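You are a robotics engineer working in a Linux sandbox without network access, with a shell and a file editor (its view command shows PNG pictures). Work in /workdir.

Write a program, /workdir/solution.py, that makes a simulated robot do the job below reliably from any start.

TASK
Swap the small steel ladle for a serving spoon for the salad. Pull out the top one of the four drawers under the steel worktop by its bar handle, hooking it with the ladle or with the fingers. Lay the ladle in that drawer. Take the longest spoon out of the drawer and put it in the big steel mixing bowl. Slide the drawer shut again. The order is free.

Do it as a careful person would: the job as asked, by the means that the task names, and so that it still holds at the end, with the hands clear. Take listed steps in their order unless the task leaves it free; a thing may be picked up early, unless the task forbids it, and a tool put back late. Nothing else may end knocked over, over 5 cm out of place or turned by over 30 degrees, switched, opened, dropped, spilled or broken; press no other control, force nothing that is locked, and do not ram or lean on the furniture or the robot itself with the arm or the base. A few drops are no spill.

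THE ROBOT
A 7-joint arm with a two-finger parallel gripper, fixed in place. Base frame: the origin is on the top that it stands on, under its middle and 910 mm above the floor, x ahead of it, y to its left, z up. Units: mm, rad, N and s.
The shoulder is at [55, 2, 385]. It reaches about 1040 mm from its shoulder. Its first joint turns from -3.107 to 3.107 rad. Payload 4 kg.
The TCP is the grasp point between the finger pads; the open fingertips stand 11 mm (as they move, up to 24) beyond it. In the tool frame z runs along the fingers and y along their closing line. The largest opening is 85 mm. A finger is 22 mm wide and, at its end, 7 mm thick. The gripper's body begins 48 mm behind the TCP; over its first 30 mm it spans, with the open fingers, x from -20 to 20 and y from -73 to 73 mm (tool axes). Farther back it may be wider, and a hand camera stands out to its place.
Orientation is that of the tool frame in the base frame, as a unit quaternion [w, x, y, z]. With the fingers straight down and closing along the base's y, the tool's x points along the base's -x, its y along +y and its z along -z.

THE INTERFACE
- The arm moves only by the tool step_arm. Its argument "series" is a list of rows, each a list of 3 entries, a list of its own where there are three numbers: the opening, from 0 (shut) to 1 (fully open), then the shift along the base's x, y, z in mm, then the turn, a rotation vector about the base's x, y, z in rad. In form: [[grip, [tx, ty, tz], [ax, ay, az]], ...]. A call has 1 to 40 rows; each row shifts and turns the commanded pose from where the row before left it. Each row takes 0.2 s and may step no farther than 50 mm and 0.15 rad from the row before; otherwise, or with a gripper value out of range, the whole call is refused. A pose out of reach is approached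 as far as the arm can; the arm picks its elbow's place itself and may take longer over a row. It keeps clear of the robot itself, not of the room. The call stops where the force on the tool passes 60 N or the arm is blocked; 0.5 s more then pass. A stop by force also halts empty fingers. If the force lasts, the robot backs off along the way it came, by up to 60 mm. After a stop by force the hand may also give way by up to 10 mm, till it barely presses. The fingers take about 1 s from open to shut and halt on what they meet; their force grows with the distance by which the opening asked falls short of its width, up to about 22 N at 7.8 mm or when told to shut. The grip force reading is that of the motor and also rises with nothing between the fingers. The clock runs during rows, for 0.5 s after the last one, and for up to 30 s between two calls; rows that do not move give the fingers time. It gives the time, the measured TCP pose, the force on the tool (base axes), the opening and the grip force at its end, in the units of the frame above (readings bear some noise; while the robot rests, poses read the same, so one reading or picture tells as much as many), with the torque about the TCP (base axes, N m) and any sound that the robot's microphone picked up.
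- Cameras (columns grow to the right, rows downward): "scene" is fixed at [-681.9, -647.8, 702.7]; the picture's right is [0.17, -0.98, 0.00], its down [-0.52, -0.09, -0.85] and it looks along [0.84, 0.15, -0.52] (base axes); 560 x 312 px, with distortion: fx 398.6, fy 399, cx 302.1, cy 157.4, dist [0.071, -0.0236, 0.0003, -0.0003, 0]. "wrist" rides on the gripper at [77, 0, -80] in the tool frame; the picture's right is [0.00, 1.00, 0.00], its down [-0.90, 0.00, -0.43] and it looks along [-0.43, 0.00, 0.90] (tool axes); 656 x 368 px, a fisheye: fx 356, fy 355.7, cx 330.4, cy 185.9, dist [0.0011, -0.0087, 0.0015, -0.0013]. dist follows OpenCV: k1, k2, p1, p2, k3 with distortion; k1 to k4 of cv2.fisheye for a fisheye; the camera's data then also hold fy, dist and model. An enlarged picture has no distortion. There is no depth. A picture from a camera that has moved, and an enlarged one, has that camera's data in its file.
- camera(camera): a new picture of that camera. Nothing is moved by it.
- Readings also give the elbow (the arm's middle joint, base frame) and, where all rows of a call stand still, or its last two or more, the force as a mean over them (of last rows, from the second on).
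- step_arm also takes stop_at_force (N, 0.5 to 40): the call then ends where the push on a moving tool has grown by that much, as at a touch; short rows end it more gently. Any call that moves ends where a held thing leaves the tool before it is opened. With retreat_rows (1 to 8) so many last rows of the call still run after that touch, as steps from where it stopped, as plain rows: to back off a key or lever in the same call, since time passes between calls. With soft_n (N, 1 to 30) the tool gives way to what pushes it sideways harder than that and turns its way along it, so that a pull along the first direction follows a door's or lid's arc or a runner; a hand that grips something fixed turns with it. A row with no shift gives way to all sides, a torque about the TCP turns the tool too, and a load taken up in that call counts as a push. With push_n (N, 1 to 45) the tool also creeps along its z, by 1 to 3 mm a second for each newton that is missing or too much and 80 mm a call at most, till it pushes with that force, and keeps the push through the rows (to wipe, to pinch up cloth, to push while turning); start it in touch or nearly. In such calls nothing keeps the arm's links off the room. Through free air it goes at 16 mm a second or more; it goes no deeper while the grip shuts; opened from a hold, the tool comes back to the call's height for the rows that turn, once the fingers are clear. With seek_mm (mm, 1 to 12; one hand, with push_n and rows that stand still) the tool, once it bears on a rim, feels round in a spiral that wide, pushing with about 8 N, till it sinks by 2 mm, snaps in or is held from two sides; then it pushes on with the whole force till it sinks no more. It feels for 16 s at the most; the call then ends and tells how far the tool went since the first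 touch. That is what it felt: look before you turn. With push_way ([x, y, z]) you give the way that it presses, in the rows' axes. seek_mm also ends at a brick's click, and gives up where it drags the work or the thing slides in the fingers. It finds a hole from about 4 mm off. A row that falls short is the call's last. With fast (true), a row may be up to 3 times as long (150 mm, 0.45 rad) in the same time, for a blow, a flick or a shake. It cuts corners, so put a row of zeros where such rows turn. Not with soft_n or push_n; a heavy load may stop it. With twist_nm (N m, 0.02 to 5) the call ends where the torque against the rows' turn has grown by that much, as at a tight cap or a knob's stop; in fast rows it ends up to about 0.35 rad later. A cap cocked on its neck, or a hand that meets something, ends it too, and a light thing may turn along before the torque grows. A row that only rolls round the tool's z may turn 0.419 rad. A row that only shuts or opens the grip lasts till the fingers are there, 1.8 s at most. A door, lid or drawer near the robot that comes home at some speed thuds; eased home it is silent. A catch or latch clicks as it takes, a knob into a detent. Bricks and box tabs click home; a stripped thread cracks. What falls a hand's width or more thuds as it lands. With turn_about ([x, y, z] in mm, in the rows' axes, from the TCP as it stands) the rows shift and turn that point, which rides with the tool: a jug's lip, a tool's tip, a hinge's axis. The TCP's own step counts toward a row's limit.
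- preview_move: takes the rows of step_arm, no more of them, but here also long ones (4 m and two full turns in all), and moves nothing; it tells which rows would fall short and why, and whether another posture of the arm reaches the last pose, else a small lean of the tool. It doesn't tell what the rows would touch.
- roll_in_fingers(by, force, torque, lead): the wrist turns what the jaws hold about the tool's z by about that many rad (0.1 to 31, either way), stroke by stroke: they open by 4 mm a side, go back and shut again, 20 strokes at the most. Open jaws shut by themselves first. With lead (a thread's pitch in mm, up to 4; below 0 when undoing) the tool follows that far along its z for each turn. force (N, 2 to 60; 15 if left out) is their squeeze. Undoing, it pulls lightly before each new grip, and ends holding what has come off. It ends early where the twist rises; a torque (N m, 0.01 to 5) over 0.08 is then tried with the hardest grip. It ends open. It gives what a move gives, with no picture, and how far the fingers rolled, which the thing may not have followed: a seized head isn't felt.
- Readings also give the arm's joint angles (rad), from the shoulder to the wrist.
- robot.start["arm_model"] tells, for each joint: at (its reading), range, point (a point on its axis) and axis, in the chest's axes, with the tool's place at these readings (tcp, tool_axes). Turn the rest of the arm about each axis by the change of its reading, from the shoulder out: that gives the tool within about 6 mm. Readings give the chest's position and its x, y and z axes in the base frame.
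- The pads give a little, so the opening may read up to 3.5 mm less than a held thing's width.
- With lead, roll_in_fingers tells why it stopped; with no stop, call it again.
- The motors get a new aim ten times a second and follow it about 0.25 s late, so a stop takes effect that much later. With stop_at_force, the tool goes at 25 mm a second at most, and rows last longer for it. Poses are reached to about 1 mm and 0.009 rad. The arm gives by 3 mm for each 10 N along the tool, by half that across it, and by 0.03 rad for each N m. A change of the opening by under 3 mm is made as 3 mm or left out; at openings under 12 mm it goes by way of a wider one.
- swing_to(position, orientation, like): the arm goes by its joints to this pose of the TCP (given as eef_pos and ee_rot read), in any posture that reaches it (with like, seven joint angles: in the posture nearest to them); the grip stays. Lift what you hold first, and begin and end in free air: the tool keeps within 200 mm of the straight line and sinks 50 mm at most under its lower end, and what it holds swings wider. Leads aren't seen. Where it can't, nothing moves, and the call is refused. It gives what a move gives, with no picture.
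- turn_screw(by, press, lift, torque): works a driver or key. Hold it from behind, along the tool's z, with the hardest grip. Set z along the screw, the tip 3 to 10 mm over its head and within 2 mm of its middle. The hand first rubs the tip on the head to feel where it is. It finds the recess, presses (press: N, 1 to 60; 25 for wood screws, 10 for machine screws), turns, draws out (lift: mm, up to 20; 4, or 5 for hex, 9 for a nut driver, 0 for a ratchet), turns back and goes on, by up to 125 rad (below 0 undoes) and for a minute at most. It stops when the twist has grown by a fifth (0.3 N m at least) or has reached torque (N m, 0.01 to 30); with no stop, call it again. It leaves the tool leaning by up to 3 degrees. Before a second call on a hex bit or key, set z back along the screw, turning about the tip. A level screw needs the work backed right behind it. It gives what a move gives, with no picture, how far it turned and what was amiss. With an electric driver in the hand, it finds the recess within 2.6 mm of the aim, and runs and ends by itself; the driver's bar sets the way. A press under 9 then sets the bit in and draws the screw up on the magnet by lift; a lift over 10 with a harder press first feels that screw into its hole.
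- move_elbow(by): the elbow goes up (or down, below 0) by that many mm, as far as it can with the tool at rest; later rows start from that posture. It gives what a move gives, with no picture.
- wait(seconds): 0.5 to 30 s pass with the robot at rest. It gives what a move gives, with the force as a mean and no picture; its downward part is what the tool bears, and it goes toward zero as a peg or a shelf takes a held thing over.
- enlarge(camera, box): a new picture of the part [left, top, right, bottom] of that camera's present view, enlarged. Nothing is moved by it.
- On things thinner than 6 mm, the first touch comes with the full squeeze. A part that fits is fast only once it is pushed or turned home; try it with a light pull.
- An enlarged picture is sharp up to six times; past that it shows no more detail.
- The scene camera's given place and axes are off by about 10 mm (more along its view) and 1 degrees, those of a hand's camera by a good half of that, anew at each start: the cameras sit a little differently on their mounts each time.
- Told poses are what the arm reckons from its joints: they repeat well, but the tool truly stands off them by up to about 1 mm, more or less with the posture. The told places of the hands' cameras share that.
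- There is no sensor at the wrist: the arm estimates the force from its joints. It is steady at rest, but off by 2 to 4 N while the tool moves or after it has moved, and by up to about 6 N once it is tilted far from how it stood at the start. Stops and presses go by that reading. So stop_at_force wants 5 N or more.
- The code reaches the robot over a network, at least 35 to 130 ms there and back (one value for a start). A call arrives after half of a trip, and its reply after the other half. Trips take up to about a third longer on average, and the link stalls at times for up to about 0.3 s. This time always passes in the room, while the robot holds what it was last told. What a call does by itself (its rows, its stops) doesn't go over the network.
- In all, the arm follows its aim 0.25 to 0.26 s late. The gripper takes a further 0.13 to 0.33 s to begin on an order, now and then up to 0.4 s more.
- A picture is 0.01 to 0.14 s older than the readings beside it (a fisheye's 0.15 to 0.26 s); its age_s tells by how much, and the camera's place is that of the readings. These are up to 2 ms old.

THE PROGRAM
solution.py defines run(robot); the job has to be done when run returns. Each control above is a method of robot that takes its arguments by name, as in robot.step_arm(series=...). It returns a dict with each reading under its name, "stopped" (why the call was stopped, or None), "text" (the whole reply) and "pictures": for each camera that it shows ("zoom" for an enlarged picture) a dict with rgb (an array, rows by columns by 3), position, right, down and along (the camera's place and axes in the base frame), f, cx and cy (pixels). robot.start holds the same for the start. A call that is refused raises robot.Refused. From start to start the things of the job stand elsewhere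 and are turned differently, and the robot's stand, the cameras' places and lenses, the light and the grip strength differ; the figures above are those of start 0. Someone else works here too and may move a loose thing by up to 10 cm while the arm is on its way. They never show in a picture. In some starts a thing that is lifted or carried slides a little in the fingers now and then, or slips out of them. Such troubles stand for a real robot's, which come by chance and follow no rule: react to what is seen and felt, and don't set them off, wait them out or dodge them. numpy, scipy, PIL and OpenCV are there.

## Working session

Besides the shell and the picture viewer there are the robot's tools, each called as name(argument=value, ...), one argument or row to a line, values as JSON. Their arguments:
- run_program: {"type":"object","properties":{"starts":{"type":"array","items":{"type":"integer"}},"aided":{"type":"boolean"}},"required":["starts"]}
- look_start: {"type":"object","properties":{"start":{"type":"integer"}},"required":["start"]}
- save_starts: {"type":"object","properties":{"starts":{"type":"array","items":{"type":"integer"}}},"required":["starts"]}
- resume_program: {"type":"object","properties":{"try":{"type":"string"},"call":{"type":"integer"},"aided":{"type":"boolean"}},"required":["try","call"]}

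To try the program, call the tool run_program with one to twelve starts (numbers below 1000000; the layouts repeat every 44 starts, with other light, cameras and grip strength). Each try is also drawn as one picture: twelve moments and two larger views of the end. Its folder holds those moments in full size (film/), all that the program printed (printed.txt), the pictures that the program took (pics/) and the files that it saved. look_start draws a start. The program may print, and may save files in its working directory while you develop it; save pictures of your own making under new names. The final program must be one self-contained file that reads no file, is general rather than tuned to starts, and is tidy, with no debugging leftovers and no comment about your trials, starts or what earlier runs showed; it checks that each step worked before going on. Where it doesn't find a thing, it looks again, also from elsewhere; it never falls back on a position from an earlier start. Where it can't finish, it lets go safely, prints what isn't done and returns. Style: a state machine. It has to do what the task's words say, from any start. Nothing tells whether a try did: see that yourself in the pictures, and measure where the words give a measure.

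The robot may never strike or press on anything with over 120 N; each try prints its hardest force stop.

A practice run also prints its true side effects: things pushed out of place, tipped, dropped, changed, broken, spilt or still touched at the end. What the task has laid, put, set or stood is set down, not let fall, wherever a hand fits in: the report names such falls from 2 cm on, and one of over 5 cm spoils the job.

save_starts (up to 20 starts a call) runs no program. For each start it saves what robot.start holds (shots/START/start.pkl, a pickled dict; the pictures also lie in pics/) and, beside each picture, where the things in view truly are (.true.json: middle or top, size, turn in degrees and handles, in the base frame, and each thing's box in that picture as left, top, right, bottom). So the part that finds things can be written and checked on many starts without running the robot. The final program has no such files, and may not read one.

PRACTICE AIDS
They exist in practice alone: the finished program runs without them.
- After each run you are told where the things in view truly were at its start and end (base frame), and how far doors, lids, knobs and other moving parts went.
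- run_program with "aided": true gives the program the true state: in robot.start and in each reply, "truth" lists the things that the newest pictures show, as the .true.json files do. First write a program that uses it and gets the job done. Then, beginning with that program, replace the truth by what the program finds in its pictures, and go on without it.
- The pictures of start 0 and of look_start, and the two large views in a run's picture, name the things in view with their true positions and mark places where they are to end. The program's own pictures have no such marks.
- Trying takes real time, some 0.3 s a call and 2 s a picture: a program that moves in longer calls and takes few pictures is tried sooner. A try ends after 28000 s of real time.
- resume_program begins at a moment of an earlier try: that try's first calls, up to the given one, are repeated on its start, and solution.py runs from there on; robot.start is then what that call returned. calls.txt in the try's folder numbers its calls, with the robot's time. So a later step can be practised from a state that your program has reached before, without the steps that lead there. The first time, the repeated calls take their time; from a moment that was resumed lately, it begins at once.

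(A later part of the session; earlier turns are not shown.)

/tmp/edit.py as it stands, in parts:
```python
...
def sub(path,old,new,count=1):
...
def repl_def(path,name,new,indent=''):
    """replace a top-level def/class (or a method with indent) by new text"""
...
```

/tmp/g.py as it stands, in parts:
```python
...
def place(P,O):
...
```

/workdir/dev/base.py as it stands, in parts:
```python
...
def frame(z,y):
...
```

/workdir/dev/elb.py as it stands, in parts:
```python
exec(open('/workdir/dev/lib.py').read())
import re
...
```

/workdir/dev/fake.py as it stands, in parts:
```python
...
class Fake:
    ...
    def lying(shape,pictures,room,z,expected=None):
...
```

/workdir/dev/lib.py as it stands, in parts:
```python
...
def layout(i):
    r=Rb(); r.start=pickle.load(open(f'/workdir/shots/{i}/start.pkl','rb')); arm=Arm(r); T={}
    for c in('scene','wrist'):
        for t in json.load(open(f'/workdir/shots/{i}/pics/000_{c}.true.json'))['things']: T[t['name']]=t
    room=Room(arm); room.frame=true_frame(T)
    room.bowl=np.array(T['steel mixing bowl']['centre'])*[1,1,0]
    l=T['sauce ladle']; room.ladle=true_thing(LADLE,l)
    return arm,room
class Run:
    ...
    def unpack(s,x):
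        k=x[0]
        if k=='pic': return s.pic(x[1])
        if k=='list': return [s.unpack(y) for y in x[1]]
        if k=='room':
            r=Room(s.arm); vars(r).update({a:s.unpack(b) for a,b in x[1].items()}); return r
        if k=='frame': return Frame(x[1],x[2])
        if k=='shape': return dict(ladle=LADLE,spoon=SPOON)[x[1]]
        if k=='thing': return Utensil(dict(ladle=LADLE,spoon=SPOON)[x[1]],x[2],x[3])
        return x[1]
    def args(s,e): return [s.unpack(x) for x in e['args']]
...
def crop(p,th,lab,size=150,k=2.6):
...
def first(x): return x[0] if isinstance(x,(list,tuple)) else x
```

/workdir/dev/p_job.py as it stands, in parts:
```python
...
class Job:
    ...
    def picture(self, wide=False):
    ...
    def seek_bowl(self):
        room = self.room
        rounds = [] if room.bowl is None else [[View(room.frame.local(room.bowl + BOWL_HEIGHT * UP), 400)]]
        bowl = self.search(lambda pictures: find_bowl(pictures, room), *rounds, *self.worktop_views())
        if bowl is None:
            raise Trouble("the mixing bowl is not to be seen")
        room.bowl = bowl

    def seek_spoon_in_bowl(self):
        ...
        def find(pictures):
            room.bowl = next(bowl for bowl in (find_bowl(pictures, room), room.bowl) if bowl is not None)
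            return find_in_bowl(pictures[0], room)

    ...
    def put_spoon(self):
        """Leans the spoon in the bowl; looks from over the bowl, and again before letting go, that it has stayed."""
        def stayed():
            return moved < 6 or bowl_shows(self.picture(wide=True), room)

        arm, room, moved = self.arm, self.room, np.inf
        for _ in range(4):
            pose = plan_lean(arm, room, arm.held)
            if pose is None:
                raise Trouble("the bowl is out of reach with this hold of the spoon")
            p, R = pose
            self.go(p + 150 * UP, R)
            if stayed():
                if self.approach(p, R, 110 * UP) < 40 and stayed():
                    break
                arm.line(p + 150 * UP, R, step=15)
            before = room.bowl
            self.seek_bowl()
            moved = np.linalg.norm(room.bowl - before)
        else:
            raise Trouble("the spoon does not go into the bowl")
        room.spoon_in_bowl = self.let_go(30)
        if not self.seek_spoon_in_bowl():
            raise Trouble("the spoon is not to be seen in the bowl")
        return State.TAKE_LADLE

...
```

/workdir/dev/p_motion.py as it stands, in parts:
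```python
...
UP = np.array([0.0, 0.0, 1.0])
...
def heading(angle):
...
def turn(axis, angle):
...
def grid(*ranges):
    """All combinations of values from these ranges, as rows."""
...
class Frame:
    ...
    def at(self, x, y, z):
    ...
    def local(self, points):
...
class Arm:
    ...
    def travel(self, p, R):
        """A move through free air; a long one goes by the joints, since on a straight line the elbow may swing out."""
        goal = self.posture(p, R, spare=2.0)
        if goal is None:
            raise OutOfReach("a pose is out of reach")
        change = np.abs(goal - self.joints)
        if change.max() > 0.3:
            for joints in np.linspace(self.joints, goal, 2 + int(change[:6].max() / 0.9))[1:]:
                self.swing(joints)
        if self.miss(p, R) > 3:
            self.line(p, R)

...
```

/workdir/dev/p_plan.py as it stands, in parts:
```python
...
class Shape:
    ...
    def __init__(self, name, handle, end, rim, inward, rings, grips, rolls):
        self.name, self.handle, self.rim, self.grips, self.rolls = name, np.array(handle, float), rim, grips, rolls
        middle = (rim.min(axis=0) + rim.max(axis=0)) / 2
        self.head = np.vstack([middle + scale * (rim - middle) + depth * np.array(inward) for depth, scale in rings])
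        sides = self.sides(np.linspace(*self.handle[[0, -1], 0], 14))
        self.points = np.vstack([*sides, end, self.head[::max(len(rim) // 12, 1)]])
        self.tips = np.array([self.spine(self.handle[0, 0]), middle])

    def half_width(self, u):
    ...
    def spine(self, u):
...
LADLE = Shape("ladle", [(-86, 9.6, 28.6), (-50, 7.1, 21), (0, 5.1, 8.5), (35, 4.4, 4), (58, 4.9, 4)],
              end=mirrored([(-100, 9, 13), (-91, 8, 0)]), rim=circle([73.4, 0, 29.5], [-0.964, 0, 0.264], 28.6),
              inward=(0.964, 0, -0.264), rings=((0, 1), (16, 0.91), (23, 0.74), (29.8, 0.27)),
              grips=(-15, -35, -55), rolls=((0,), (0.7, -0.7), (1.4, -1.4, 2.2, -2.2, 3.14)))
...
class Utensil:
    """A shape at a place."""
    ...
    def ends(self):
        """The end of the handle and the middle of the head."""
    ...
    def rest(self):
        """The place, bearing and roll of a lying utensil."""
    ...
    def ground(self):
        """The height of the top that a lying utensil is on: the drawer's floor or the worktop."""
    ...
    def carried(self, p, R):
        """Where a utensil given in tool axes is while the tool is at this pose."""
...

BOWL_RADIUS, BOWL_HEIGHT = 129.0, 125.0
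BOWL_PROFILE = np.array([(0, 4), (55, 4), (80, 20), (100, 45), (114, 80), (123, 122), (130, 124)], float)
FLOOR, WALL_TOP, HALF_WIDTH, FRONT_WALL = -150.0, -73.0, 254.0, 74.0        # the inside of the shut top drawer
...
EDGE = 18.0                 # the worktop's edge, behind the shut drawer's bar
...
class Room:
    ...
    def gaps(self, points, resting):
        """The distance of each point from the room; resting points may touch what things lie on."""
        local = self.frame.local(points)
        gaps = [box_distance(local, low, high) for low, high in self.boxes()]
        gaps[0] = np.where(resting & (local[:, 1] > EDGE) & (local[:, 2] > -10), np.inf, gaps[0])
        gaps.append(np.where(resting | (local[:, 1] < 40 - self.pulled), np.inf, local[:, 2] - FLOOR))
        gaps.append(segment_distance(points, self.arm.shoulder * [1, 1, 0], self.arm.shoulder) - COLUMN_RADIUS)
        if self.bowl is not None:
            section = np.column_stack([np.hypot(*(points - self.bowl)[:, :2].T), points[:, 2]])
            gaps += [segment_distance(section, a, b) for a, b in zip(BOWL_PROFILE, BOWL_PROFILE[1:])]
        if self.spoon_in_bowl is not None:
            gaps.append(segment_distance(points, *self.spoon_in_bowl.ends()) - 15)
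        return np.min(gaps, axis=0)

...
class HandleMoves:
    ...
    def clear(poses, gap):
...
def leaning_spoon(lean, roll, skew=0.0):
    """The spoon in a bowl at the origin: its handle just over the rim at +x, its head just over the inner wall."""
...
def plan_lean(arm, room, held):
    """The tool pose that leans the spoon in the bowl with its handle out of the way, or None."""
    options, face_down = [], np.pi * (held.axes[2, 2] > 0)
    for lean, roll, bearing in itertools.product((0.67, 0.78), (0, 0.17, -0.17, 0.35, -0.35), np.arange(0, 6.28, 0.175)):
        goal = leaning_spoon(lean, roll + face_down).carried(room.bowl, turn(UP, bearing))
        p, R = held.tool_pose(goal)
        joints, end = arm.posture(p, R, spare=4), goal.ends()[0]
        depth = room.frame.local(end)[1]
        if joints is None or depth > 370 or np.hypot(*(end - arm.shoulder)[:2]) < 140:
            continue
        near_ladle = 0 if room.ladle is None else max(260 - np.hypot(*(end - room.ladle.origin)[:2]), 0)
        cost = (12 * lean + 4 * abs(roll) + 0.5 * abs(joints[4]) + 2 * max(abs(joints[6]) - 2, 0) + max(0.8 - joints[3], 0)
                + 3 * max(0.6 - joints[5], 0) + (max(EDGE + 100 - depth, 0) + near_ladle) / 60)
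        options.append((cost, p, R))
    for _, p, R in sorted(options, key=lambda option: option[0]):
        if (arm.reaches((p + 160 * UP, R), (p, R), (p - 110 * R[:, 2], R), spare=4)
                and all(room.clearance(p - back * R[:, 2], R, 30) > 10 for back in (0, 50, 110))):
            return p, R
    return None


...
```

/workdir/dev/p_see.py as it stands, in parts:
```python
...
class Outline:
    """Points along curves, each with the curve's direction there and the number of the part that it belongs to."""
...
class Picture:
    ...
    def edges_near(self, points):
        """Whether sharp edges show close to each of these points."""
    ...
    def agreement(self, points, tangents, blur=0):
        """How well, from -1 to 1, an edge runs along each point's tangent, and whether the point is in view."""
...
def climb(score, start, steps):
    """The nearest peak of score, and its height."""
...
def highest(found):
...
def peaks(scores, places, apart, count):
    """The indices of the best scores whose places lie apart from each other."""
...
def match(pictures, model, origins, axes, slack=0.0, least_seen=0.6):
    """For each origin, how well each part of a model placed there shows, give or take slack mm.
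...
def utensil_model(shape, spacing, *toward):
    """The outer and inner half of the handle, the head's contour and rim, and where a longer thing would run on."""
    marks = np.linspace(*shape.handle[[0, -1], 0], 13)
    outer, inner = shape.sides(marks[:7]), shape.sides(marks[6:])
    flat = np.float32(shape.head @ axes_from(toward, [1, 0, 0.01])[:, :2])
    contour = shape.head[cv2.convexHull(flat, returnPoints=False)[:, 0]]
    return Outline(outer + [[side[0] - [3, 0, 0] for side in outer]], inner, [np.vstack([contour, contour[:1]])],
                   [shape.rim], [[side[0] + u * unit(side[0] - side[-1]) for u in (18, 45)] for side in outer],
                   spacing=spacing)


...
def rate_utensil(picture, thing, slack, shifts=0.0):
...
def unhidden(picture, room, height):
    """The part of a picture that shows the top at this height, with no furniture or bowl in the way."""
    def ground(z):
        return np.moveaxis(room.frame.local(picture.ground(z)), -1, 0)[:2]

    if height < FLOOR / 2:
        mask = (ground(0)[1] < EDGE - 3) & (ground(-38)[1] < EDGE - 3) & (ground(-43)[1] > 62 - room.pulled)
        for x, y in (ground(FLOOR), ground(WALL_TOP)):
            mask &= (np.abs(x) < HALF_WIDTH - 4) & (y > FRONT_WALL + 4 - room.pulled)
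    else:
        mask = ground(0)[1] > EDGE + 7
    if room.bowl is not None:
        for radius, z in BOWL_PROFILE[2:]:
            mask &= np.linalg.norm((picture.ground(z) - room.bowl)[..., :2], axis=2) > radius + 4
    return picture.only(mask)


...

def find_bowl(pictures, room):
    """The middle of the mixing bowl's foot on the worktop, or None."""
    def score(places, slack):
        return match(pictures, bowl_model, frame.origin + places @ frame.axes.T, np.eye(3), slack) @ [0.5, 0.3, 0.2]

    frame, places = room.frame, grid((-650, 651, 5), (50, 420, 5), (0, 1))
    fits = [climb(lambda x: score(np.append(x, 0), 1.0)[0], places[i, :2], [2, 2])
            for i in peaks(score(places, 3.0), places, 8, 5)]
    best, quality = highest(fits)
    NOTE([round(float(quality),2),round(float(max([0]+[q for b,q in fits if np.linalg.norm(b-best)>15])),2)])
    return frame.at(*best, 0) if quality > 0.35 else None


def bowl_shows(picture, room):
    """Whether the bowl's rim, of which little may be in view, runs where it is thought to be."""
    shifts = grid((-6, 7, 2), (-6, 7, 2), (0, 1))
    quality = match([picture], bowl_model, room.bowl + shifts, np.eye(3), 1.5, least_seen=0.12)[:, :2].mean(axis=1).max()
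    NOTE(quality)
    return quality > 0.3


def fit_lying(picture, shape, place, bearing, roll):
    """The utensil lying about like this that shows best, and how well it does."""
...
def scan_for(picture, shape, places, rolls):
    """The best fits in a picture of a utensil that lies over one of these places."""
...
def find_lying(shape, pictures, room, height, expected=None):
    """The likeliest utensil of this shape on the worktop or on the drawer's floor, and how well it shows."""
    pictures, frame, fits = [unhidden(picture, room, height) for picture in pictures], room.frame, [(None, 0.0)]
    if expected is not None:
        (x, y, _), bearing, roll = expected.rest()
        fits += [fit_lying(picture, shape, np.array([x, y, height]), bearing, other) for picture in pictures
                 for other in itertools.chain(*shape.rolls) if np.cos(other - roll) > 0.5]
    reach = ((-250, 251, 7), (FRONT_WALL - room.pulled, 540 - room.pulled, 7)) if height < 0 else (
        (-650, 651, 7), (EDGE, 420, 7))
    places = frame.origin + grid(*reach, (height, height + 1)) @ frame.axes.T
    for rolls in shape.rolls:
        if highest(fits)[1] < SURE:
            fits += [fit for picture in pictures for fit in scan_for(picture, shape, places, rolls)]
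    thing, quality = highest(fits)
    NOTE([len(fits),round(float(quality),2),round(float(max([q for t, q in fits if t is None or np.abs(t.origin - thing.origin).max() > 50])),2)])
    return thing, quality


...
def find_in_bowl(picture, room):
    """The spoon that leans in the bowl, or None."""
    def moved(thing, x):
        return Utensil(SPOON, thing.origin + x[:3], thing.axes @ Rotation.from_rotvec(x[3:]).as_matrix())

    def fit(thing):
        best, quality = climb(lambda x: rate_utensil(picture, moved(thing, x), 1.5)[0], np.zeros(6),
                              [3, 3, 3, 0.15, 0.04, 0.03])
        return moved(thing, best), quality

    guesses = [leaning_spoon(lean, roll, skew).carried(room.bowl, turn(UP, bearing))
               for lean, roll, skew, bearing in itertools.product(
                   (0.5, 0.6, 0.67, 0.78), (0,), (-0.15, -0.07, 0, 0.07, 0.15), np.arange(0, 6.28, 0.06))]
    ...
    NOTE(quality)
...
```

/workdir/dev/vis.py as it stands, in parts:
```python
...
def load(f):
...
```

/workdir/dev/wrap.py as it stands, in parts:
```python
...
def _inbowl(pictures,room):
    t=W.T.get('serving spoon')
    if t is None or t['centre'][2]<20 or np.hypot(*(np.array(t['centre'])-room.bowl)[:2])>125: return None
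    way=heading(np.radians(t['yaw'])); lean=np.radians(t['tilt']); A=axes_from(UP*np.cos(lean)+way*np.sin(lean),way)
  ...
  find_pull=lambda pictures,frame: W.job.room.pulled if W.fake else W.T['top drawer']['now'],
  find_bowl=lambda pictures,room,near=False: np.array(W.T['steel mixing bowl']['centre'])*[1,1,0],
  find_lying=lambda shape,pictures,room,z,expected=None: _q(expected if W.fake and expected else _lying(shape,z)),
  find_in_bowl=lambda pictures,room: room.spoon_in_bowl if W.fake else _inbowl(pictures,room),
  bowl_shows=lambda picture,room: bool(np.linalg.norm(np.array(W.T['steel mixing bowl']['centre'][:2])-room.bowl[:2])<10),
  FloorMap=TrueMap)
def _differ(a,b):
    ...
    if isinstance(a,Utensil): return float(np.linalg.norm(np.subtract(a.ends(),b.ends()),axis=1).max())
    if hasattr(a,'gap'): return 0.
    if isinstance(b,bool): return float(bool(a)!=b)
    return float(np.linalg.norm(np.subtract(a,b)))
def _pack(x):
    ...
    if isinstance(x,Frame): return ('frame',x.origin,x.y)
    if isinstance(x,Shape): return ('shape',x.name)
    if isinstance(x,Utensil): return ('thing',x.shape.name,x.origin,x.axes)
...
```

View /workdir/dev/m.png

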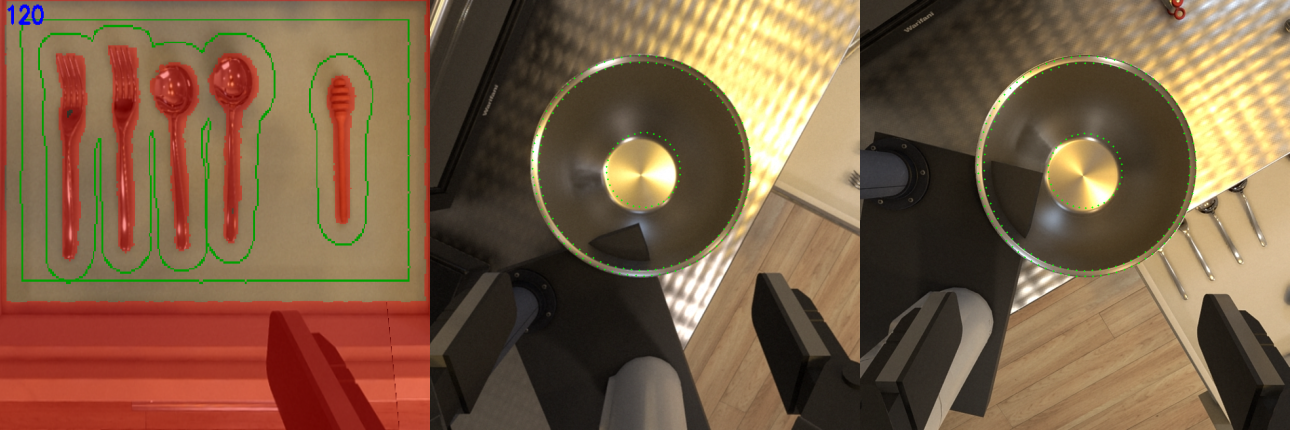

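```bash
cd /workdir; python - <<'E'
exec(open('/workdir/dev/edit.py').read())
sub(M,"change[:6].max() / 0.9","change[:6].max() / 0.7")
# bowl with tilt
sub(P,"BOWL_RADIUS, BOWL_HEIGHT =",'''class Bowl:
    """The mixing bowl: the middle of its foot, and its axes, since it may stand a little tilted on something."""

    def __init__(self, place, tilt=(0.0, 0.0)):
        self.foot = np.array([place[0], place[1], 40 * np.hypot(*tilt)])
        self.axes = Rotation.from_rotvec([*tilt, 0]).as_matrix()
        self.top = self.foot + BOWL_HEIGHT * self.axes[:, 2]

    def holding(self, thing, bearing):
        """A thing given in the bowl's axes, turned round in the bowl to this bearing."""
        return thing.carried(self.foot, self.axes @ turn(UP, bearing))


BOWL_RADIUS, BOWL_HEIGHT =''')
sub(P,"""            section = np.column_stack([np.hypot(*(points - self.bowl)[:, :2].T), points[:, 2]])
""","""            x, y, z = ((points - self.bowl.foot) @ self.bowl.axes).T
            section = np.column_stack([np.hypot(x, y), z])
""")
sub(P,"goal = leaning_spoon(lean, roll + face_down).carried(room.bowl, turn(UP, bearing))","goal = room.bowl.holding(leaning_spoon(lean, roll + face_down), bearing)")
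sub(S,"(picture.ground(z) - room.bowl)","(picture.ground(z) - room.bowl.top)")
repl_def(S,'find_bowl','''
def find_bowl(pictures, room):
    """The mixing bowl on the worktop, or None."""
    def score(feet, axes, slack):
        return match(pictures, bowl_model, feet, axes, slack) @ [0.5, 0.3, 0.2]

    def fit(place):
        def rate(x, slack):
            bowl = Bowl(x[:2], x[2:])
            return score(bowl.foot, bowl.axes, slack)[0] - 0.5 * np.hypot(*x[2:])

        best = [*place[:2], 0, 0]
        for slack in (3.0, 1.0):
            best, quality = climb(lambda x: rate(x, slack), best, slack * np.array([2, 2, 0.015, 0.015]))
        return Bowl(best[:2], best[2:]), quality

    places = room.frame.origin + grid((-650, 651, 5), (50, 420, 5), (0, 1)) @ room.frame.axes.T
    bowl, quality = highest(fit(places[i]) for i in peaks(score(places, np.eye(3), 3.0), places, 8, 5))
    NOTE([quality, np.degrees(np.arccos(bowl.axes[2,2]))])
    return bowl if quality > 0.35 else None
''')
sub(S,"""    shifts = grid((-6, 7, 2), (-6, 7, 2), (0, 1))
    quality = match([picture], bowl_model, room.bowl + shifts, np.eye(3), 1.5, least_seen=0.12)[:, :2].mean(axis=1).max()
""","""    feet = room.bowl.foot + grid((-6, 7, 2), (-6, 7, 2), (0, 1))
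    quality = match([picture], bowl_model, feet, room.bowl.axes, 1.5, least_seen=0.12)[:, :2].mean(axis=1).max()
""")
sub(S,"guesses = [leaning_spoon(lean, roll, skew).carried(room.bowl, turn(UP, bearing))","guesses = [room.bowl.holding(leaning_spoon(lean, roll, skew), bearing)")
sub(J,"room.frame.local(room.bowl + BOWL_HEIGHT * UP)","room.frame.local(room.bowl.top)",0)
sub(J,"room.bowl = next(bowl for bowl in (find_bowl(pictures, room), room.bowl) if bowl is not None)","room.bowl = find_bowl(pictures, room) or room.bowl")
sub(J,"np.linalg.norm(room.bowl - before)","np.linalg.norm(room.bowl.top - before.top)")
W='/workdir/dev/wrap.py'; L='/workdir/dev/lib.py'
sub(W,"near=False: np.array(W.T['steel mixing bowl']['centre'])*[1,1,0]","near=False: Bowl(W.T['steel mixing bowl']['centre'])")
sub(W,"np.array(t['centre'])-room.bowl)","np.array(t['centre'])-room.bowl.top)")
sub(W,"[:2])-room.bowl[:2])<10","[:2])-(room.bowl.top+room.bowl.foot)[:2]/2)<10")
sub(W,"    if hasattr(a,'gap'): return 0.\n","    if hasattr(a,'gap'): return 0.\n    if isinstance(a,Bowl): return float(np.linalg.norm((a.top+a.foot-b.top-b.foot)[:2])/2)\n")
sub(W,"    if isinstance(x,Shape):","    if isinstance(x,Bowl): return ('bowl',x.foot,Rotation.from_matrix(x.axes).as_rotvec()[:2])\n    if isinstance(x,Shape):")
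sub(L,"        if k=='frame':","        if k=='bowl': return Bowl(x[1],x[2])\n        if k=='frame':")
sub(L,"for a,b in x[1].items()}); return r","for a,b in x[1].items()})\n            if isinstance(r.bowl,np.ndarray): r.bowl=Bowl(r.bowl)\n            return r")
sub(L,"room.bowl=np.array(T['steel mixing bowl']['centre'])*[1,1,0]","room.bowl=Bowl(T['steel mixing bowl']['centre'])")
# scoring
sub(S,'''    return Outline(outer + [[side[0] - [3, 0, 0] for side in outer]], inner, [np.vstack([contour, contour[:1]])],
                   [shape.rim], [[side''','''    facing = np.dot(shape.inward, toward) < 0.05
    rim = [pair for pair in zip(shape.rim, shape.rim[1:]) if facing or np.dot(pair[0] - shape.tips[1], toward) > 0]
    return Outline(outer + [[side[0] - [3, 0, 0] for side in outer]], inner, [np.vstack([contour, contour[:1]])],
                   [shape.rim] if facing else rim, [[side''')
sub(P,"        middle = (rim.min","        self.inward = np.array(inward, float)\n        middle = (rim.min")
sub(P,"depth * np.array(inward)","depth * self.inward")
sub(S,"mask = ground(0)[1] > EDGE + 7","mask = np.abs(ground(0)[1] - EDGE) > 7")
E
cat > dev/evl.py <<'E'
"""evl.py name part nparts globs: rerun a finder on recorded calls"""
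exec(open('/workdir/dev/lib.py').read())
name,k,n=sys.argv[1],int(sys.argv[2]),int(sys.argv[3]); out=[]
for d in sorted(sum((glob.glob('/workdir/runs/'+g) for g in sys.argv[4:]),[]))[k::n]:
    R=Run(os.path.basename(d)); seen={}
    for i,e in enumerate(R.finds):
        if e['name']!=name or 'T' not in e: continue
        R.mount=e['mount']
        if name=='find_lying':
            t=e['T'].get({'ladle':'sauce ladle','spoon':'serving spoon'}[e['args'][0][1]])
            key=(e['args'][0][1],len(e['args']),e['args'][3][1],len(e['args'][1][1]),t and tuple(np.round(np.array(t['centre'])/10)))
        else: key=e['state']
        seen[key]=seen.get(key,0)+1
        if seen[key]>(2 if name!='find_lying' or R.start in(107,109,120) else 1): continue
        A=R.args(e); NOTES.clear(); t0=time.time(); g=globals()[name](*A); dt=time.time()-t0; tr=R.unpack(e['true'])
        if name=='find_lying':
            tr=first(tr); err=None if tr is None or g[0] is None else float(np.abs(g[0].ends()-tr.ends()).max())
            rec=dict(shape=A[0].name,close=len(A)>4,z=A[3],err=err,q=g[1],roll=g[0] and g[0].rest()[2],troll=tr and tr.rest()[2],old=e['notes'][-1] if e.get('notes') else None,place=g[0] and R.F.local(g[0].origin).round())
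        elif name=='find_bowl': rec=dict(err=g and float(np.linalg.norm((g.top+g.foot)[:2]/2-e['T']['steel mixing bowl']['centre'][:2])),tilt=e['T']['steel mixing bowl']['tilt'],n=len(A[0]))
        else: rec=dict(got=g is not None and g is not False,true=tr is not None and tr is not False)
        out.append(dict(rec,run=R.name,i=i,notes=NOTES[-1] if NOTES else None,dt=dt))
pickle.dump(out,open(f'/tmp/{name}{k}.pkl','wb'))
E
export OMP_NUM_THREADS=1; (timeout 550 python dev/evl.py find_bowl 0 2 '022_*' & timeout 550 python dev/evl.py find_bowl 1 2 '022_*'; wait); python - <<'E'
import pickle,numpy as np
L=sum((pickle.load(open(f'/tmp/find_bowl{k}.pkl','rb')) for k in(0,1)),[])
import itertools
for r,g in itertools.groupby(L,lambda x:x['run']): print(r[-3:],[(x['err'] and round(x['err']),round(float(x['notes'][0]),2),round(float(x['notes'][1]),1),x['tilt']) for x in g][:7])
print(np.mean([x['dt'] for x in L]))
E
```

```text
107 [(1, 0.63, 0.8, 0), (1, 0.6, 0.6, 0), (0, 0.53, 0.0, 0), (1, 0.57, 0.1, 0), (0, 0.58, 0.8, 0)]
109 [(1, 0.64, 6.2, 5), (2, 0.75, 5.6, 5), (1, 0.6, 5.1, 5), (2, 0.43, 5.0, 5), (1, 0.41, 5.1, 5), (2, 0.72, 4.8, 4)]
115 [(3, 0.66, 0.7, 0), (2, 0.76, 1.7, 0), (2, 0.69, 0.7, 0), (3, 0.72, 1.2, 0), (3, 0.72, 1.6, 0)]
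119 [(2, 0.7, 0.6, 0), (2, 0.8, 1.1, 0), (3, 0.73, 0.2, 0), (1, 0.72, 1.1, 0), (2, 0.75, 1.3, 0)]
121 [(1, 0.72, 5.2, 5), (1, 0.74, 6.4, 5), (2, 0.66, 5.3, 5), (0, 0.68, 6.1, 5), (2, 0.71, 5.6, 4)]
123 [(2, 0.69, 1.1, 0), (2, 0.76, 1.2, 0), (2, 0.73, 1.3, 0), (2, 0.73, 1.4, 0), (3, 0.73, 1.5, 0)]
108 [(1, 0.73, 1.1, 0), (2, 0.82, 1.6, 0), (2, 0.77, 1.0, 0), (2, 0.77, 1.5, 0), (2, 0.76, 1.8, 0)]
114 [(0, 0.69, 0.2, 0), (2, 0.8, 1.4, 0), (2, 0.72, 1.3, 0), (0, 0.75, 1.5, 0), (2, 0.76, 1.6, 0)]
117 [(2, 0.75, 0.9, 0), (1, 0.85, 1.1, 0), (1, 0.76, 0.6, 0), (1, 0.83, 1.2, 0), (1, 0.76, 0.5, 0)]
120 [(3, 0.68, 0.1, 0), (2, 0.74, 1.5, 0), (2, 0.66, 0.6, 0), (3, 0.71, 0.7, 0), (2, 0.72, 1.1, 0)]
122 [(0, 0.69, 0.5, 0), (1, 0.77, 1.2, 0), (1, 0.66, 0.9, 0), (1, 0.75, 0.3, 0), (1, 0.76, 1.1, 0)]
124 [(2, 0.74, 0.5, 0), (3, 0.74, 0.8, 0), (3, 0.67, 0.8, 0), (1, 0.74, 1.0, 0), (3, 0.75, 1.1, 0)]
1.219789915397519
```

```bash
cd /workdir; export OMP_NUM_THREADS=1; (timeout 570 python dev/evl.py find_lying 0 2 '022_*' '021_*' & timeout 570 python dev/evl.py find_lying 1 2 '022_*' '021_*'; wait); cat > dev/rep.py <<'E'
import pickle,numpy as np
L=sum((pickle.load(open(f'/tmp/find_lying{k}.pkl','rb')) for k in(0,1)),[])
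for sh in('ladle','spoon'):
  for close in(False,True):
    S=[x for x in L if x['shape']==sh and x['close']==close]
    good=[x for x in S if x['err'] is not None and x['err']<12]; bad=[x for x in S if not(x['err'] is not None and x['err']<12)]
    print(sh,'close' if close else 'far','good',len(good),np.percentile([x['q'] for x in good],[0,5,25,50,75]).round(2),'err',np.percentile([x['err'] for x in good],[50,90,100]).round(1),'bad',len(bad))
    print('   low',[(x['run'][-3:],x['i'],round(float(x['q']),2)) for x in sorted(good,key=lambda x:x['q'])[:5]])
    print('   bad',[(x['run'][-3:],x['i'],round(float(x['q']),2),x['err'] and round(x['err']),x['roll'] and round(float(x['roll']),1),x['place'] is not None and x['place'][:2].astype(int).tolist()) for x in sorted(bad,key=lambda x:-x['q'])[:9]])
    if not close: print('   second',sorted([round(float(x['notes'][2]),2) for x in good])[-8:])
print(np.mean([x['dt'] for x in L]))
E
python dev/rep.py
```

```text
ladle far good 67 [0.44 0.49 0.58 0.65 0.69] err [2.2 4.8 8.9] bad 25
   low [('109', 4, 0.44), ('109', 32, 0.45), ('109', 5, 0.48), ('t98', 4, 0.48), ('104', 21, 0.52)]
   bad [('120', 51, 0.48, 490, -2.0, [-46, 393]), ('119', 22, 0.47, 16, 1.4, [237, 76]), ('102', 19, 0.45, None, -1.4, [-45, 402]), ('102', 18, 0.45, None, 1.0, [276, 354]), ('109', 39, 0.44, 415, 3.0, [1, -254]), ('109', 34, 0.43, None, -1.6, [-7, 409]), ('119', 23, 0.43, None, 2.7, [-160, -251]), ('104', 18, 0.4, None, -1.2, [-11, 386]), ('120', 55, 0.38, None, -1.7, [-185, -101])]
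   second [0.42, 0.42, 0.43, 0.45, 0.45, 0.45, 0.49, 0.57]
ladle close good 53 [0.49 0.56 0.65 0.69 0.73] err [2.3 3.5 8. ] bad 2
   low [('120', 65, 0.49), ('120', 56, 0.49), ('t93', 35, 0.54), ('104', 23, 0.58), ('t98', 16, 0.6)]
   bad [('t96', 15, 0.39, 349, 0.6, [274, 387]), ('108', 32, 0.3, 171, -1.3, [48, -203])]
spoon far good 26 [0.52 0.55 0.63 0.67 0.72] err [2.6 5.9 7.8] bad 0
   low [('108', 12, 0.52), ('108', 13, 0.53), ('t98', 8, 0.58), ('100', 8, 0.6), ('t93', 8, 0.6)]
   bad []
   second [0.31, 0.31, 0.31, 0.32, 0.33, 0.34, 0.35, 0.39]
spoon close good 22 [0.56 0.62 0.7  0.74 0.77] err [ 2.1  4.3 11.1] bad 1
   low [('108', 15, 0.56), ('t98', 9, 0.62), ('107', 16, 0.62), ('100', 9, 0.69), ('t99', 9, 0.69)]
   bad [('117', 13, 0.33, 17, 3.1, [223, -92])]
3.717894065136812
```

```bash
cd /workdir; cat > dev/seeit.py <<'E'
"""seeit.py run:idx ... : crops of the fits (raw above, overlay below)"""
exec(open('/workdir/dev/lib.py').read())
ims=[]
for a in sys.argv[1:]:
    r,i=a.split(':'); R=Run('start'+r if '_' not in r else r); e=R.finds[int(i)]; R.mount=e['mount']; A=R.args(e); g,q=find_lying(*A); tr=first(R.unpack(e['true'])) if 'true' in e else None
    p=max(A[1],key=lambda p:rate_utensil(unhidden(p,A[2],A[3]),g,1.)[0])
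    parts=match([unhidden(p,A[2],A[3])],functools.partial(utensil_model,g.shape,7.),g.origin,g.axes,1.)[0]
    ims.append(cv2.resize(crop(p,g,f'{a} {q:.2f} {parts.round(2)}'.replace('0.','.')),(400,400),interpolation=cv2.INTER_AREA))
    print(a,round(q,2),round(g.rest()[2],2),tr and (round(tr.rest()[2],2),[rate_utensil(unhidden(p,A[2],A[3]),tr,s)[0].round(2) for s in(1.,2.5) for p in A[1]]))
while len(ims)%3: ims.append(ims[0]*0)
cv2.imwrite('/workdir/dev/m.png',np.vstack([np.hstack(ims[i:i+3]) for i in range(0,len(ims),3)]))
E
cat > /tmp/a.py <<'E'
import pickle
L=sum((pickle.load(open(f'/tmp/find_lying{k}.pkl','rb')) for k in(0,1)),[])
print([(x['run'],x['i'],x['notes'],x['err']) for x in L if x['notes'][2]>.47])
E
python /tmp/a.py; timeout 500 python dev/seeit.py 022_start120:51 022_start119:22 021_start102:18 022_start109:39 022_start119:23 022_start108:32 022_start108:15 022_start117:13 021_start98:4
```

```text
[('021_start102', 4, [13, 0.62, 0.57], 3.496426066508903), ('022_start108', 33, [25, 0.58, 0.49], 3.3873483493545535)]
022_start120:51 0.48 -2.04 (np.float64(-2.84), [np.float32(0.0), np.float32(0.46), np.float32(0.0), np.float32(0.4)])
022_start119:22 0.47 1.44 (np.float64(0.61), [np.float32(0.24), np.float32(0.43)])
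021_start102:18 0.45 1.02 None
022_start109:39 0.44 3.04 (np.float64(-0.07), [np.float32(0.02), np.float32(0.37), np.float32(0.04), np.float32(0.46)])
022_start119:23 0.43 2.69 None
022_start108:32 0.3 -1.32 (np.float64(-0.98), [np.float32(0.17), np.float32(0.23)])
022_start108:15 0.56 -0.03 (np.float64(0.0), [np.float32(0.4), np.float32(0.55)])
022_start117:13 0.33 3.05 (np.float64(0.0), [np.float32(0.17), np.float32(0.27)])
021_start98:4 0.48 -0.02 (np.float64(0.0), [np.float32(0.41), np.float32(0.02), np.float32(0.47), np.float32(0.04)])
```

View /workdir/dev/m.png

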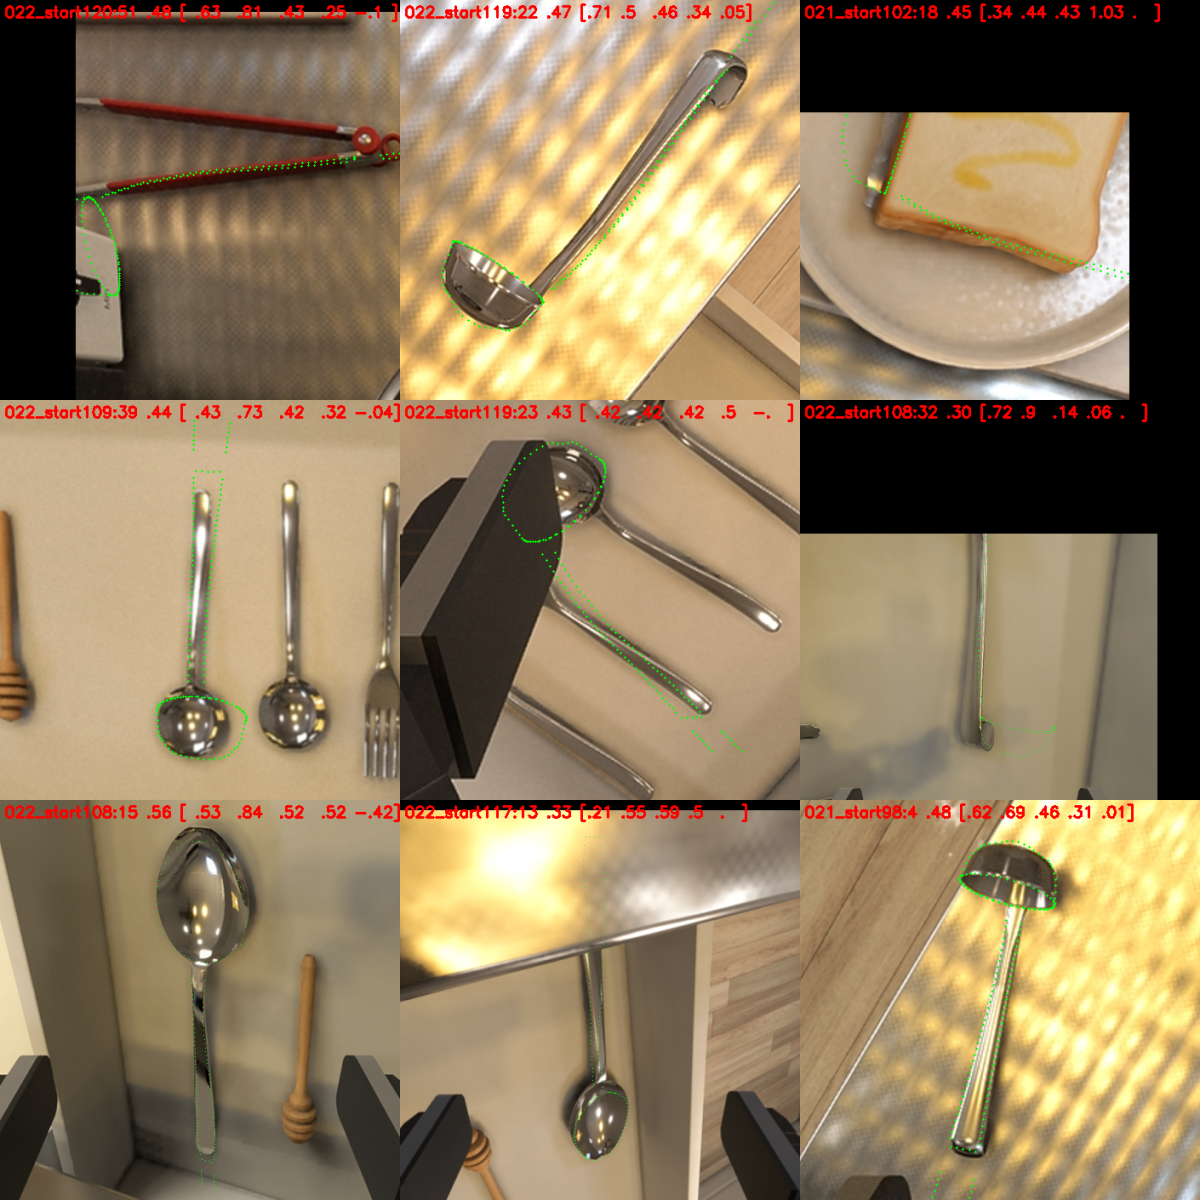

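```bash
cd /workdir; python - <<'E'
exec(open('/workdir/dev/edit.py').read())
repl_def(P,'sides','''
    def sides(self, u, toward=UP):
        """The handle's two edges as seen from this way; its cross section is a flat oval."""
        radii = np.column_stack([0 * u, self.half_width(u), 0 * u + self.half_thickness])
        stretched = radii * [0, toward[2], -toward[1]]
        edge = radii * stretched / (np.linalg.norm(stretched, axis=1, keepdims=True) + 1e-9)
        return [self.spine(u) + side * edge for side in (1, -1)]
''','    ')
sub(P,"        self.inward = np.array(inward, float)\n","        self.inward, self.half_thickness = np.array(inward, float), 2.0\n")
sub(S,"shape.sides(marks[:7]), shape.sides(marks[6:])","shape.sides(marks[:7], toward), shape.sides(marks[6:], toward)")
E
cat > dev/samples.py <<'E'
exec(open('/workdir/dev/lib.py').read())
def samples(shape,globs,most=60):
    out=[]
    for d in sorted(sum((glob.glob('/workdir/runs/'+g) for g in globs),[])):
        R=Run(os.path.basename(d)); seen=set()
        for i,e in enumerate(R.finds):
            if e['name']!='find_lying' or 'T' not in e or e['args'][0][1]!=shape.name: continue
            tr=first(R.unpack(e['true']))
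            if tr is None: continue
            key=(len(e['args']),round(tr.rest()[2],1),e['args'][3][1])
            if key in seen: continue
            seen.add(key); R.mount=e['mount']; A=R.args(e)
            ps=[unhidden(p,A[2],A[3]) for p in A[1]]; p=max(ps,key=lambda p:rate_utensil(p,tr,2.5)[0])
            if p.agreement(np.float32(tr.at(shape.points))[None],np.float32(shape.points*0+1))[1].mean()<.9: continue
            p.texture=None; p.sharpness=None; p.data=dict(p.data,rgb=None); out.append((f'{R.start}:{i}',p,tr))
    out.sort(key=lambda s:-abs(s[2].rest()[2])); return out[:most//2]+out[most//2:][::3][:most//2]
E
cat > /tmp/a.py <<'E'
exec(open('/workdir/dev/samples.py').read())
Sx=samples(LADLE,['022_*','021_*'],50); print(len(Sx))
rolls=np.array([abs(s[2].rest()[2]) for s in Sx]); print(rolls.round(1))
for t in(0.01,1.5,2.5,3.5):
    LADLE.half_thickness=t; utensil_model.cache_clear(); Q=[];E=[]
    for n,p,tr in Sx:
        g,q=fit_lying(p,LADLE,tr.rest()[0],*tr.rest()[1:]); Q.append(q); E.append(abs(g.rest()[2]-tr.rest()[2]))
    Q=np.array(Q);E=np.array(E); print(t,[(Q[m].mean().round(3),Q[m].min().round(2),np.minimum(E[m],6.28-E[m]).mean().round(2)) for m in(rolls<.3,(rolls>.3)&(rolls<1.3),rolls>1.3)],flush=True)
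E
timeout 550 python /tmp/a.py 2>&1 | sed 's/np.float[0-9]*//g'
```

```text
36
[2.8 2.8 1.6 1.6 1.  1.  1.  1.  1.  1.  0.7 0.7 0.7 0.6 0.6 0.6 0.1 0.1
 0.1 0.1 0.1 0.  0.  0.  0.  0.  0.  0.  0.  0.  0.  0.  0.  0.  0.  0. ]
0.01 [((0.68), (0.49), (0.06)), ((0.625), (0.53), (0.08)), ((0.58), (0.49), (0.04))]
1.5 [((0.678), (0.45), (0.06)), ((0.627), (0.53), (0.07)), ((0.569), (0.49), (0.03))]
2.5 [((0.68), (0.49), (0.06)), ((0.625), (0.53), (0.06)), ((0.545), (0.5), (0.03))]
3.5 [((0.678), (0.45), (0.06)), ((0.613), (0.51), (0.08)), ((0.529), (0.5), (0.06))]
```

```bash
cd /workdir; timeout 500 python dev/seeit.py 022_start120:51 022_start119:22 021_start102:18 021_start102:19 021_start102:4 022_start109:34 021_start104:18 022_start120:26 022_start108:33 022_start109:4 2>&1 | sed 's/np.float[0-9]*//g'; cat > /tmp/a.py <<'E'
exec(open('/workdir/dev/lib.py').read())
R=Run('022_start119'); e=R.finds[22]; R.mount=e['mount']; A=R.args(e); tr=first(R.unpack(e['true'])); p=unhidden(A[1][0],A[2],A[3])
g,q=fit_lying(p,LADLE,tr.rest()[0],*tr.rest()[1:]); print(q,g.rest(),tr.rest())
for r in(.7,-.7):
    print([(round(float(q),2),round(g.rest()[2],2),round(np.abs(g.ends()-tr.ends()).max())) for g,q in scan_for(p,LADLE,tr.rest()[0]+grid((-70,70,7),(-70,70,7),(0,1)),(r,))])
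E
python /tmp/a.py | sed 's/np.float[0-9]*//g'
```

```text
022_start120:51 0.38 -1.71 ((-2.84), [(0.0), (0.46), (0.0), (0.4)])
022_start119:22 0.42 1.38 ((0.61), [(0.25), (0.43)])
021_start102:18 0.43 0.88 None
021_start102:19 0.45 -1.39 None
021_start102:4 0.62 0.14 ((0.0), [(0.48), (0.02), (0.59), (0.04)])
022_start109:34 0.4 -1.77 None
021_start104:18 0.41 -1.23 None
022_start120:26 0.37 1.31 ((0.0), [(0.0), (0.05), (0.0), (0.07)])
022_start108:33 0.58 -0.78 ((-0.98), [(0.2), (0.28), (0.39), (0.41)])
022_start109:4 0.48 0.04 ((0.0), [(0.0), (0.3), (0.0), (0.4)])
0.5277271866798401 (array([646.51886832, 613.60311085,   0.        ]), (-2.4995828520914896), (0.6545148857395704)) (array([643.69785025, 616.58683094,   0.        ]), (-2.4609142453120048), (0.6108652381980152))
[(0.53, (0.65), 5), (0.25, (0.34), 24), (0.19, (0.67), 16), (0.16, (0.74), 36), (0.19, (1.0), 206), (0.19, (0.91), 141)]
[(0.23, (-0.81), 124), (0.2, (-0.67), 39), (0.21, (-0.46), 28), (0.16, (-0.8), 78), (0.15, (-0.63), 69), (0.21, (-0.3), 19)]
```

```bash
cd /workdir; cat > /tmp/a.py <<'E'
exec(open('/workdir/dev/lib.py').read())
for r,i in(('022_start119',22),('022_start120',51),('022_start109',39)):
    R=Run(r); e=R.finds[i]; R.mount=e['mount']; A=R.args(e); tr=first(R.unpack(e['true'])); room=A[2]; h=A[3]
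    p=max((unhidden(p,A[2],A[3]) for p in A[1]),key=lambda p:rate_utensil(p,tr,2.5)[0])
    reach = ((-250, 251, 7), (FRONT_WALL - room.pulled, 540 - room.pulled, 7)) if h < 0 else ((-650, 651, 7), (EDGE, 420, 7))
    places=room.frame.origin + grid(*reach, (h, h + 1)) @ room.frame.axes.T
    print(r,'near',p.edges_near(places).sum(),p.edges_near(tr.rest()[0][None]),rate_utensil(p,tr,3.5),fit_lying(p,LADLE,tr.rest()[0],*tr.rest()[1:])[1])
    for rolls in LADLE.rolls: print([(round(float(q),2),round(g.rest()[2],2),round(np.abs(g.ends()-tr.ends()).max()),round(float(rate_utensil(p,g,3.5)[0]),2)) for g,q in scan_for(p,LADLE,places,rolls)])
E
python /tmp/a.py | sed 's/np.float[0-9]*//g'
```

```text
022_start119 near 1947 [ True] [0.40584764] 0.5277271866798401
[(0.34, (0.22), 203, 0.36), (0.29, (0.12), 15, 0.36), (0.17, (-0.14), 364, 0.18), (0.23, (-0.14), 138, 0.28), (0.19, (0.07), 13, 0.23), (0.17, (-0.12), 359, 0.23)]
[(0.41, (0.67), 16, 0.43), (0.32, (0.36), 205, 0.39), (0.35, (0.92), 9, 0.34), (0.24, (0.73), 217, 0.34), (0.21, (-0.55), 138, 0.28), (0.22, (-0.69), 327, 0.25)]
[(0.34, (1.42), 15, 0.35), (0.25, (1.53), 211, 0.32), (0.42, (1.38), 14, 0.37), (0.22, (-2.77), 205, 0.29), (0.24, (-0.96), 368, 0.31), (0.18, (2.13), 36, 0.26)]
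022_start120 near 2811 [ True] [0.3894416] 0.48997268080711365
[(0.34, (-0.04), 264, 0.43), (0.31, (-0.09), 365, 0.37), (0.25, (-0.03), 195, 0.35), (0.31, (0.43), 280, 0.38), (0.28, (0.05), 259, 0.32), (0.3, (0.44), 263, 0.38)]
[(0.37, (-0.46), 263, 0.41), (0.24, (-0.36), 188, 0.35), (0.36, (-0.35), 264, 0.39), (0.25, (-1.02), 289, 0.35), (0.34, (0.32), 266, 0.35), (0.24, (-0.58), 364, 0.3)]
[(0.31, (-2.36), 261, 0.43), (0.32, (1.84), 302, 0.44), (0.3, (1.81), 315, 0.37), (0.31, (-2.35), 261, 0.43), (0.29, (2.19), 279, 0.38), (0.27, (-2.19), 288, 0.34)]
022_start109 near 984 [ True] [0.47850752] 0.42786967754364014
[(0.43, (-0.01), 3, 0.45), (0.31, (0.18), 451, 0.36), (0.3, (0.33), 413, 0.35), (0.42, (-0.23), 5, 0.48), (0.21, (0.12), 403, 0.3), (0.27, (0.07), 37, 0.3)]
[(0.32, (0.87), 7, 0.35), (0.42, (-0.33), 8, 0.46), (0.3, (0.43), 411, 0.34), (0.21, (0.6), 440, 0.3), (0.26, (0.55), 37, 0.31), (0.26, (0.59), 323, 0.27)]
[(0.36, (2.49), 504, 0.5), (0.34, (-3.13), 411, 0.43), (0.33, (-2.57), 458, 0.47), (0.32, (1.32), 14, 0.4), (0.24, (1.61), 39, 0.29), (0.23, (2.42), 455, 0.38)]
```

```bash
cd /workdir; python - <<'E'
exec(open('/workdir/dev/edit.py').read())
repl_def(S,'scan_for','''
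def rate_places(picture, shape, places, bearing, roll, slack):
    return rate_utensil(picture, Utensil.lying(shape, np.zeros(3), bearing, roll), slack, places[:, None])


def settle(picture, shape, place, bearing, roll):
    """The best of the ways of lying close to this one, and its score."""
    places = place + grid((-18, 19, 3), (-7.5, 8, 2.5), (0, 1)) @ turn(UP, bearing).T
    bearings = bearing + np.radians(np.arange(-5, 6, 2))
    scores = np.array([rate_places(picture, shape, places, other, roll, 1.7) for other in bearings])
    i, j = np.unravel_index(scores.argmax(), scores.shape)
    return (places[j], bearings[i], roll), scores.max()


def best_apart(guesses, count):
    """The best ways of lying that differ from each other, out of these pairs of a way and its score."""
    marks = np.array([[*place, *(100 * heading(bearing)), 20 * roll] for (place, bearing, roll), _ in guesses])
    return [guesses[i][0] for i in peaks([score for _, score in guesses], marks, 15, count)]


def scan_for(picture, shape, places, rolls):
    """The best fits in a picture of a utensil that lies over one of these places."""
    places, guesses = places[picture.edges_near(places)], []
    for roll, bearing in itertools.product(rolls if len(places) else (), np.radians(np.arange(0, 360, 6))):
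        scores = rate_places(picture, shape, places, bearing, roll, 3.5)
        guesses += [((places[i], bearing, roll), scores[i]) for i in peaks(scores, places, 30, 3)]
    guesses = [settle(picture, shape, *guess) for guess in best_apart(guesses, 30 * len(rolls))]
    return [fit_lying(picture, shape, *guess) for guess in best_apart(guesses, 4)]
''')
sub(S,"""        fits += [fit_lying(picture, shape, np.array([x, y, height]), bearing, other) for picture in pictures
                 for other in itertools.chain(*shape.rolls) if np.cos(other - roll) > 0.5]""",
"""        fits += [fit_lying(picture, shape, *settle(picture, shape, np.array([x, y, height]), bearing, other)[0])
                 for picture in pictures for other in itertools.chain(*shape.rolls) if np.cos(other - roll) > 0.5]""")
E
export OMP_NUM_THREADS=1; (timeout 1500 python dev/evl.py find_lying 0 2 '022_*' '021_*' & timeout 1500 python dev/evl.py find_lying 1 2 '022_*' '021_*'; wait); python dev/rep.py
```

```text
ladle far good 68 [0.47 0.51 0.58 0.64 0.69] err [2.2 4.7 8.5] bad 24
   low [('109', 32, 0.47), ('109', 5, 0.48), ('t98', 4, 0.48), ('109', 4, 0.49), ('119', 22, 0.53)]
   bad [('102', 19, 0.48, None, -2.2, [-46, 392]), ('120', 51, 0.47, 489, -2.1, [-48, 391]), ('109', 39, 0.44, 415, 3.1, [1, -254]), ('102', 18, 0.44, None, 0.9, [278, 352]), ('119', 23, 0.44, None, 2.4, [-164, -249]), ('104', 18, 0.44, None, -1.4, [-46, 399]), ('109', 34, 0.4, None, -1.0, [-25, 423]), ('120', 55, 0.37, None, 2.0, [-94, -105]), ('109', 33, 0.37, None, -0.7, [29, 358])]
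   second [0.42, 0.42, 0.43, 0.43, 0.44, 0.45, 0.47, 0.54]
ladle close good 53 [0.49 0.56 0.63 0.69 0.73] err [2.2 3.2 4.5] bad 2
   low [('120', 65, 0.49), ('120', 56, 0.5), ('119', 26, 0.55), ('104', 23, 0.58), ('104', 22, 0.59)]
   bad [('t96', 15, 0.42, 292, 1.6, [224, 434]), ('108', 32, 0.29, 171, -1.3, [48, -202])]
spoon far good 26 [0.52 0.58 0.64 0.67 0.72] err [2.5 5.9 7.8] bad 0
   low [('108', 12, 0.52), ('108', 13, 0.58), ('t98', 8, 0.58), ('t93', 8, 0.59), ('100', 8, 0.6)]
   bad []
   second [0.31, 0.31, 0.32, 0.32, 0.33, 0.33, 0.39, 0.45]
spoon close good 23 [0.32 0.57 0.69 0.74 0.77] err [ 2.2  5.3 11.2] bad 0
   low [('117', 13, 0.32), ('108', 15, 0.57), ('t98', 9, 0.62), ('107', 16, 0.62), ('t99', 9, 0.69)]
   bad []
4.49553304180807
```

```bash
cd /workdir; cat > /tmp/a.py <<'E'
exec(open('/workdir/dev/lib.py').read())
P=[];B=[]
for i in range(44):
    arm,room=layout(i); s=room.frame.local(arm.shoulder); l=room.frame.local(room.ladle.origin); b=room.frame.local(room.bowl.foot); P.append([*l[:2],np.hypot(*(l-s)[:2]),*b[:2],np.hypot(*(b-s)[:2])])
P=np.array(P); print(P.min(0).round(),P.max(0).round()); print(np.sort(P[:,1]).round()[-8:])
R=Run('021_start102'); e=R.finds[4]; R.mount=e['mount']; A=R.args(e); room=A[2]
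places=room.frame.origin+grid((-650,651,7),(EDGE,420,7),(0,1))@room.frame.axes.T
for p in A[1]: print([(round(float(q),2),R.F.local(g.origin)[:2].round().tolist(),round(g.rest()[1],1)) for g,q in scan_for(unhidden(p,room,0.),LADLE,places,(0,))])
E
python /tmp/a.py | sed 's/np.float[0-9]*//g'
```

```text
[  30.   62.  239. -367.  117.  250.] [315. 224. 905. -29. 269. 860.]
[180. 190. 191. 200. 203. 207. 215. 224.]
[(0.62, [160.0, 203.0], (-0.5)), (0.43, [156.0, 198.0], (-0.6)), (0.38, [500.0, 336.0], (1.6)), (0.32, [376.0, 375.0], (1.5))]
[(0.47, [46.0, 366.0], (1.7)), (0.54, [33.0, 362.0], (1.8)), (0.45, [43.0, 297.0], (-0.2)), (0.32, [29.0, 344.0], (1.6))]
```

```bash
cd /workdir; cat > /tmp/a.py <<'E'
exec(open('/workdir/dev/lib.py').read())
R=Run('021_start102'); e=R.finds[4]; R.mount=e['mount']; A=R.args(e); room=A[2]
places=room.frame.origin+grid((-650,651,7),(EDGE,420,7),(0,1))@room.frame.axes.T
p=A[1][1]; L=scan_for(unhidden(p,room,0.),LADLE,places,(0,)); ims=[]
for g,q in L[1:3]:
    parts=match([unhidden(p,A[2],A[3])],functools.partial(utensil_model,g.shape,7.),g.origin,g.axes,1.)[0]
    ims.append(crop(p,g,f'{q:.2f} {parts.round(2)}'))
cv2.imwrite('/workdir/dev/m.png',np.hstack(ims))
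E
python /tmp/a.py
```

```text
(no output)
```

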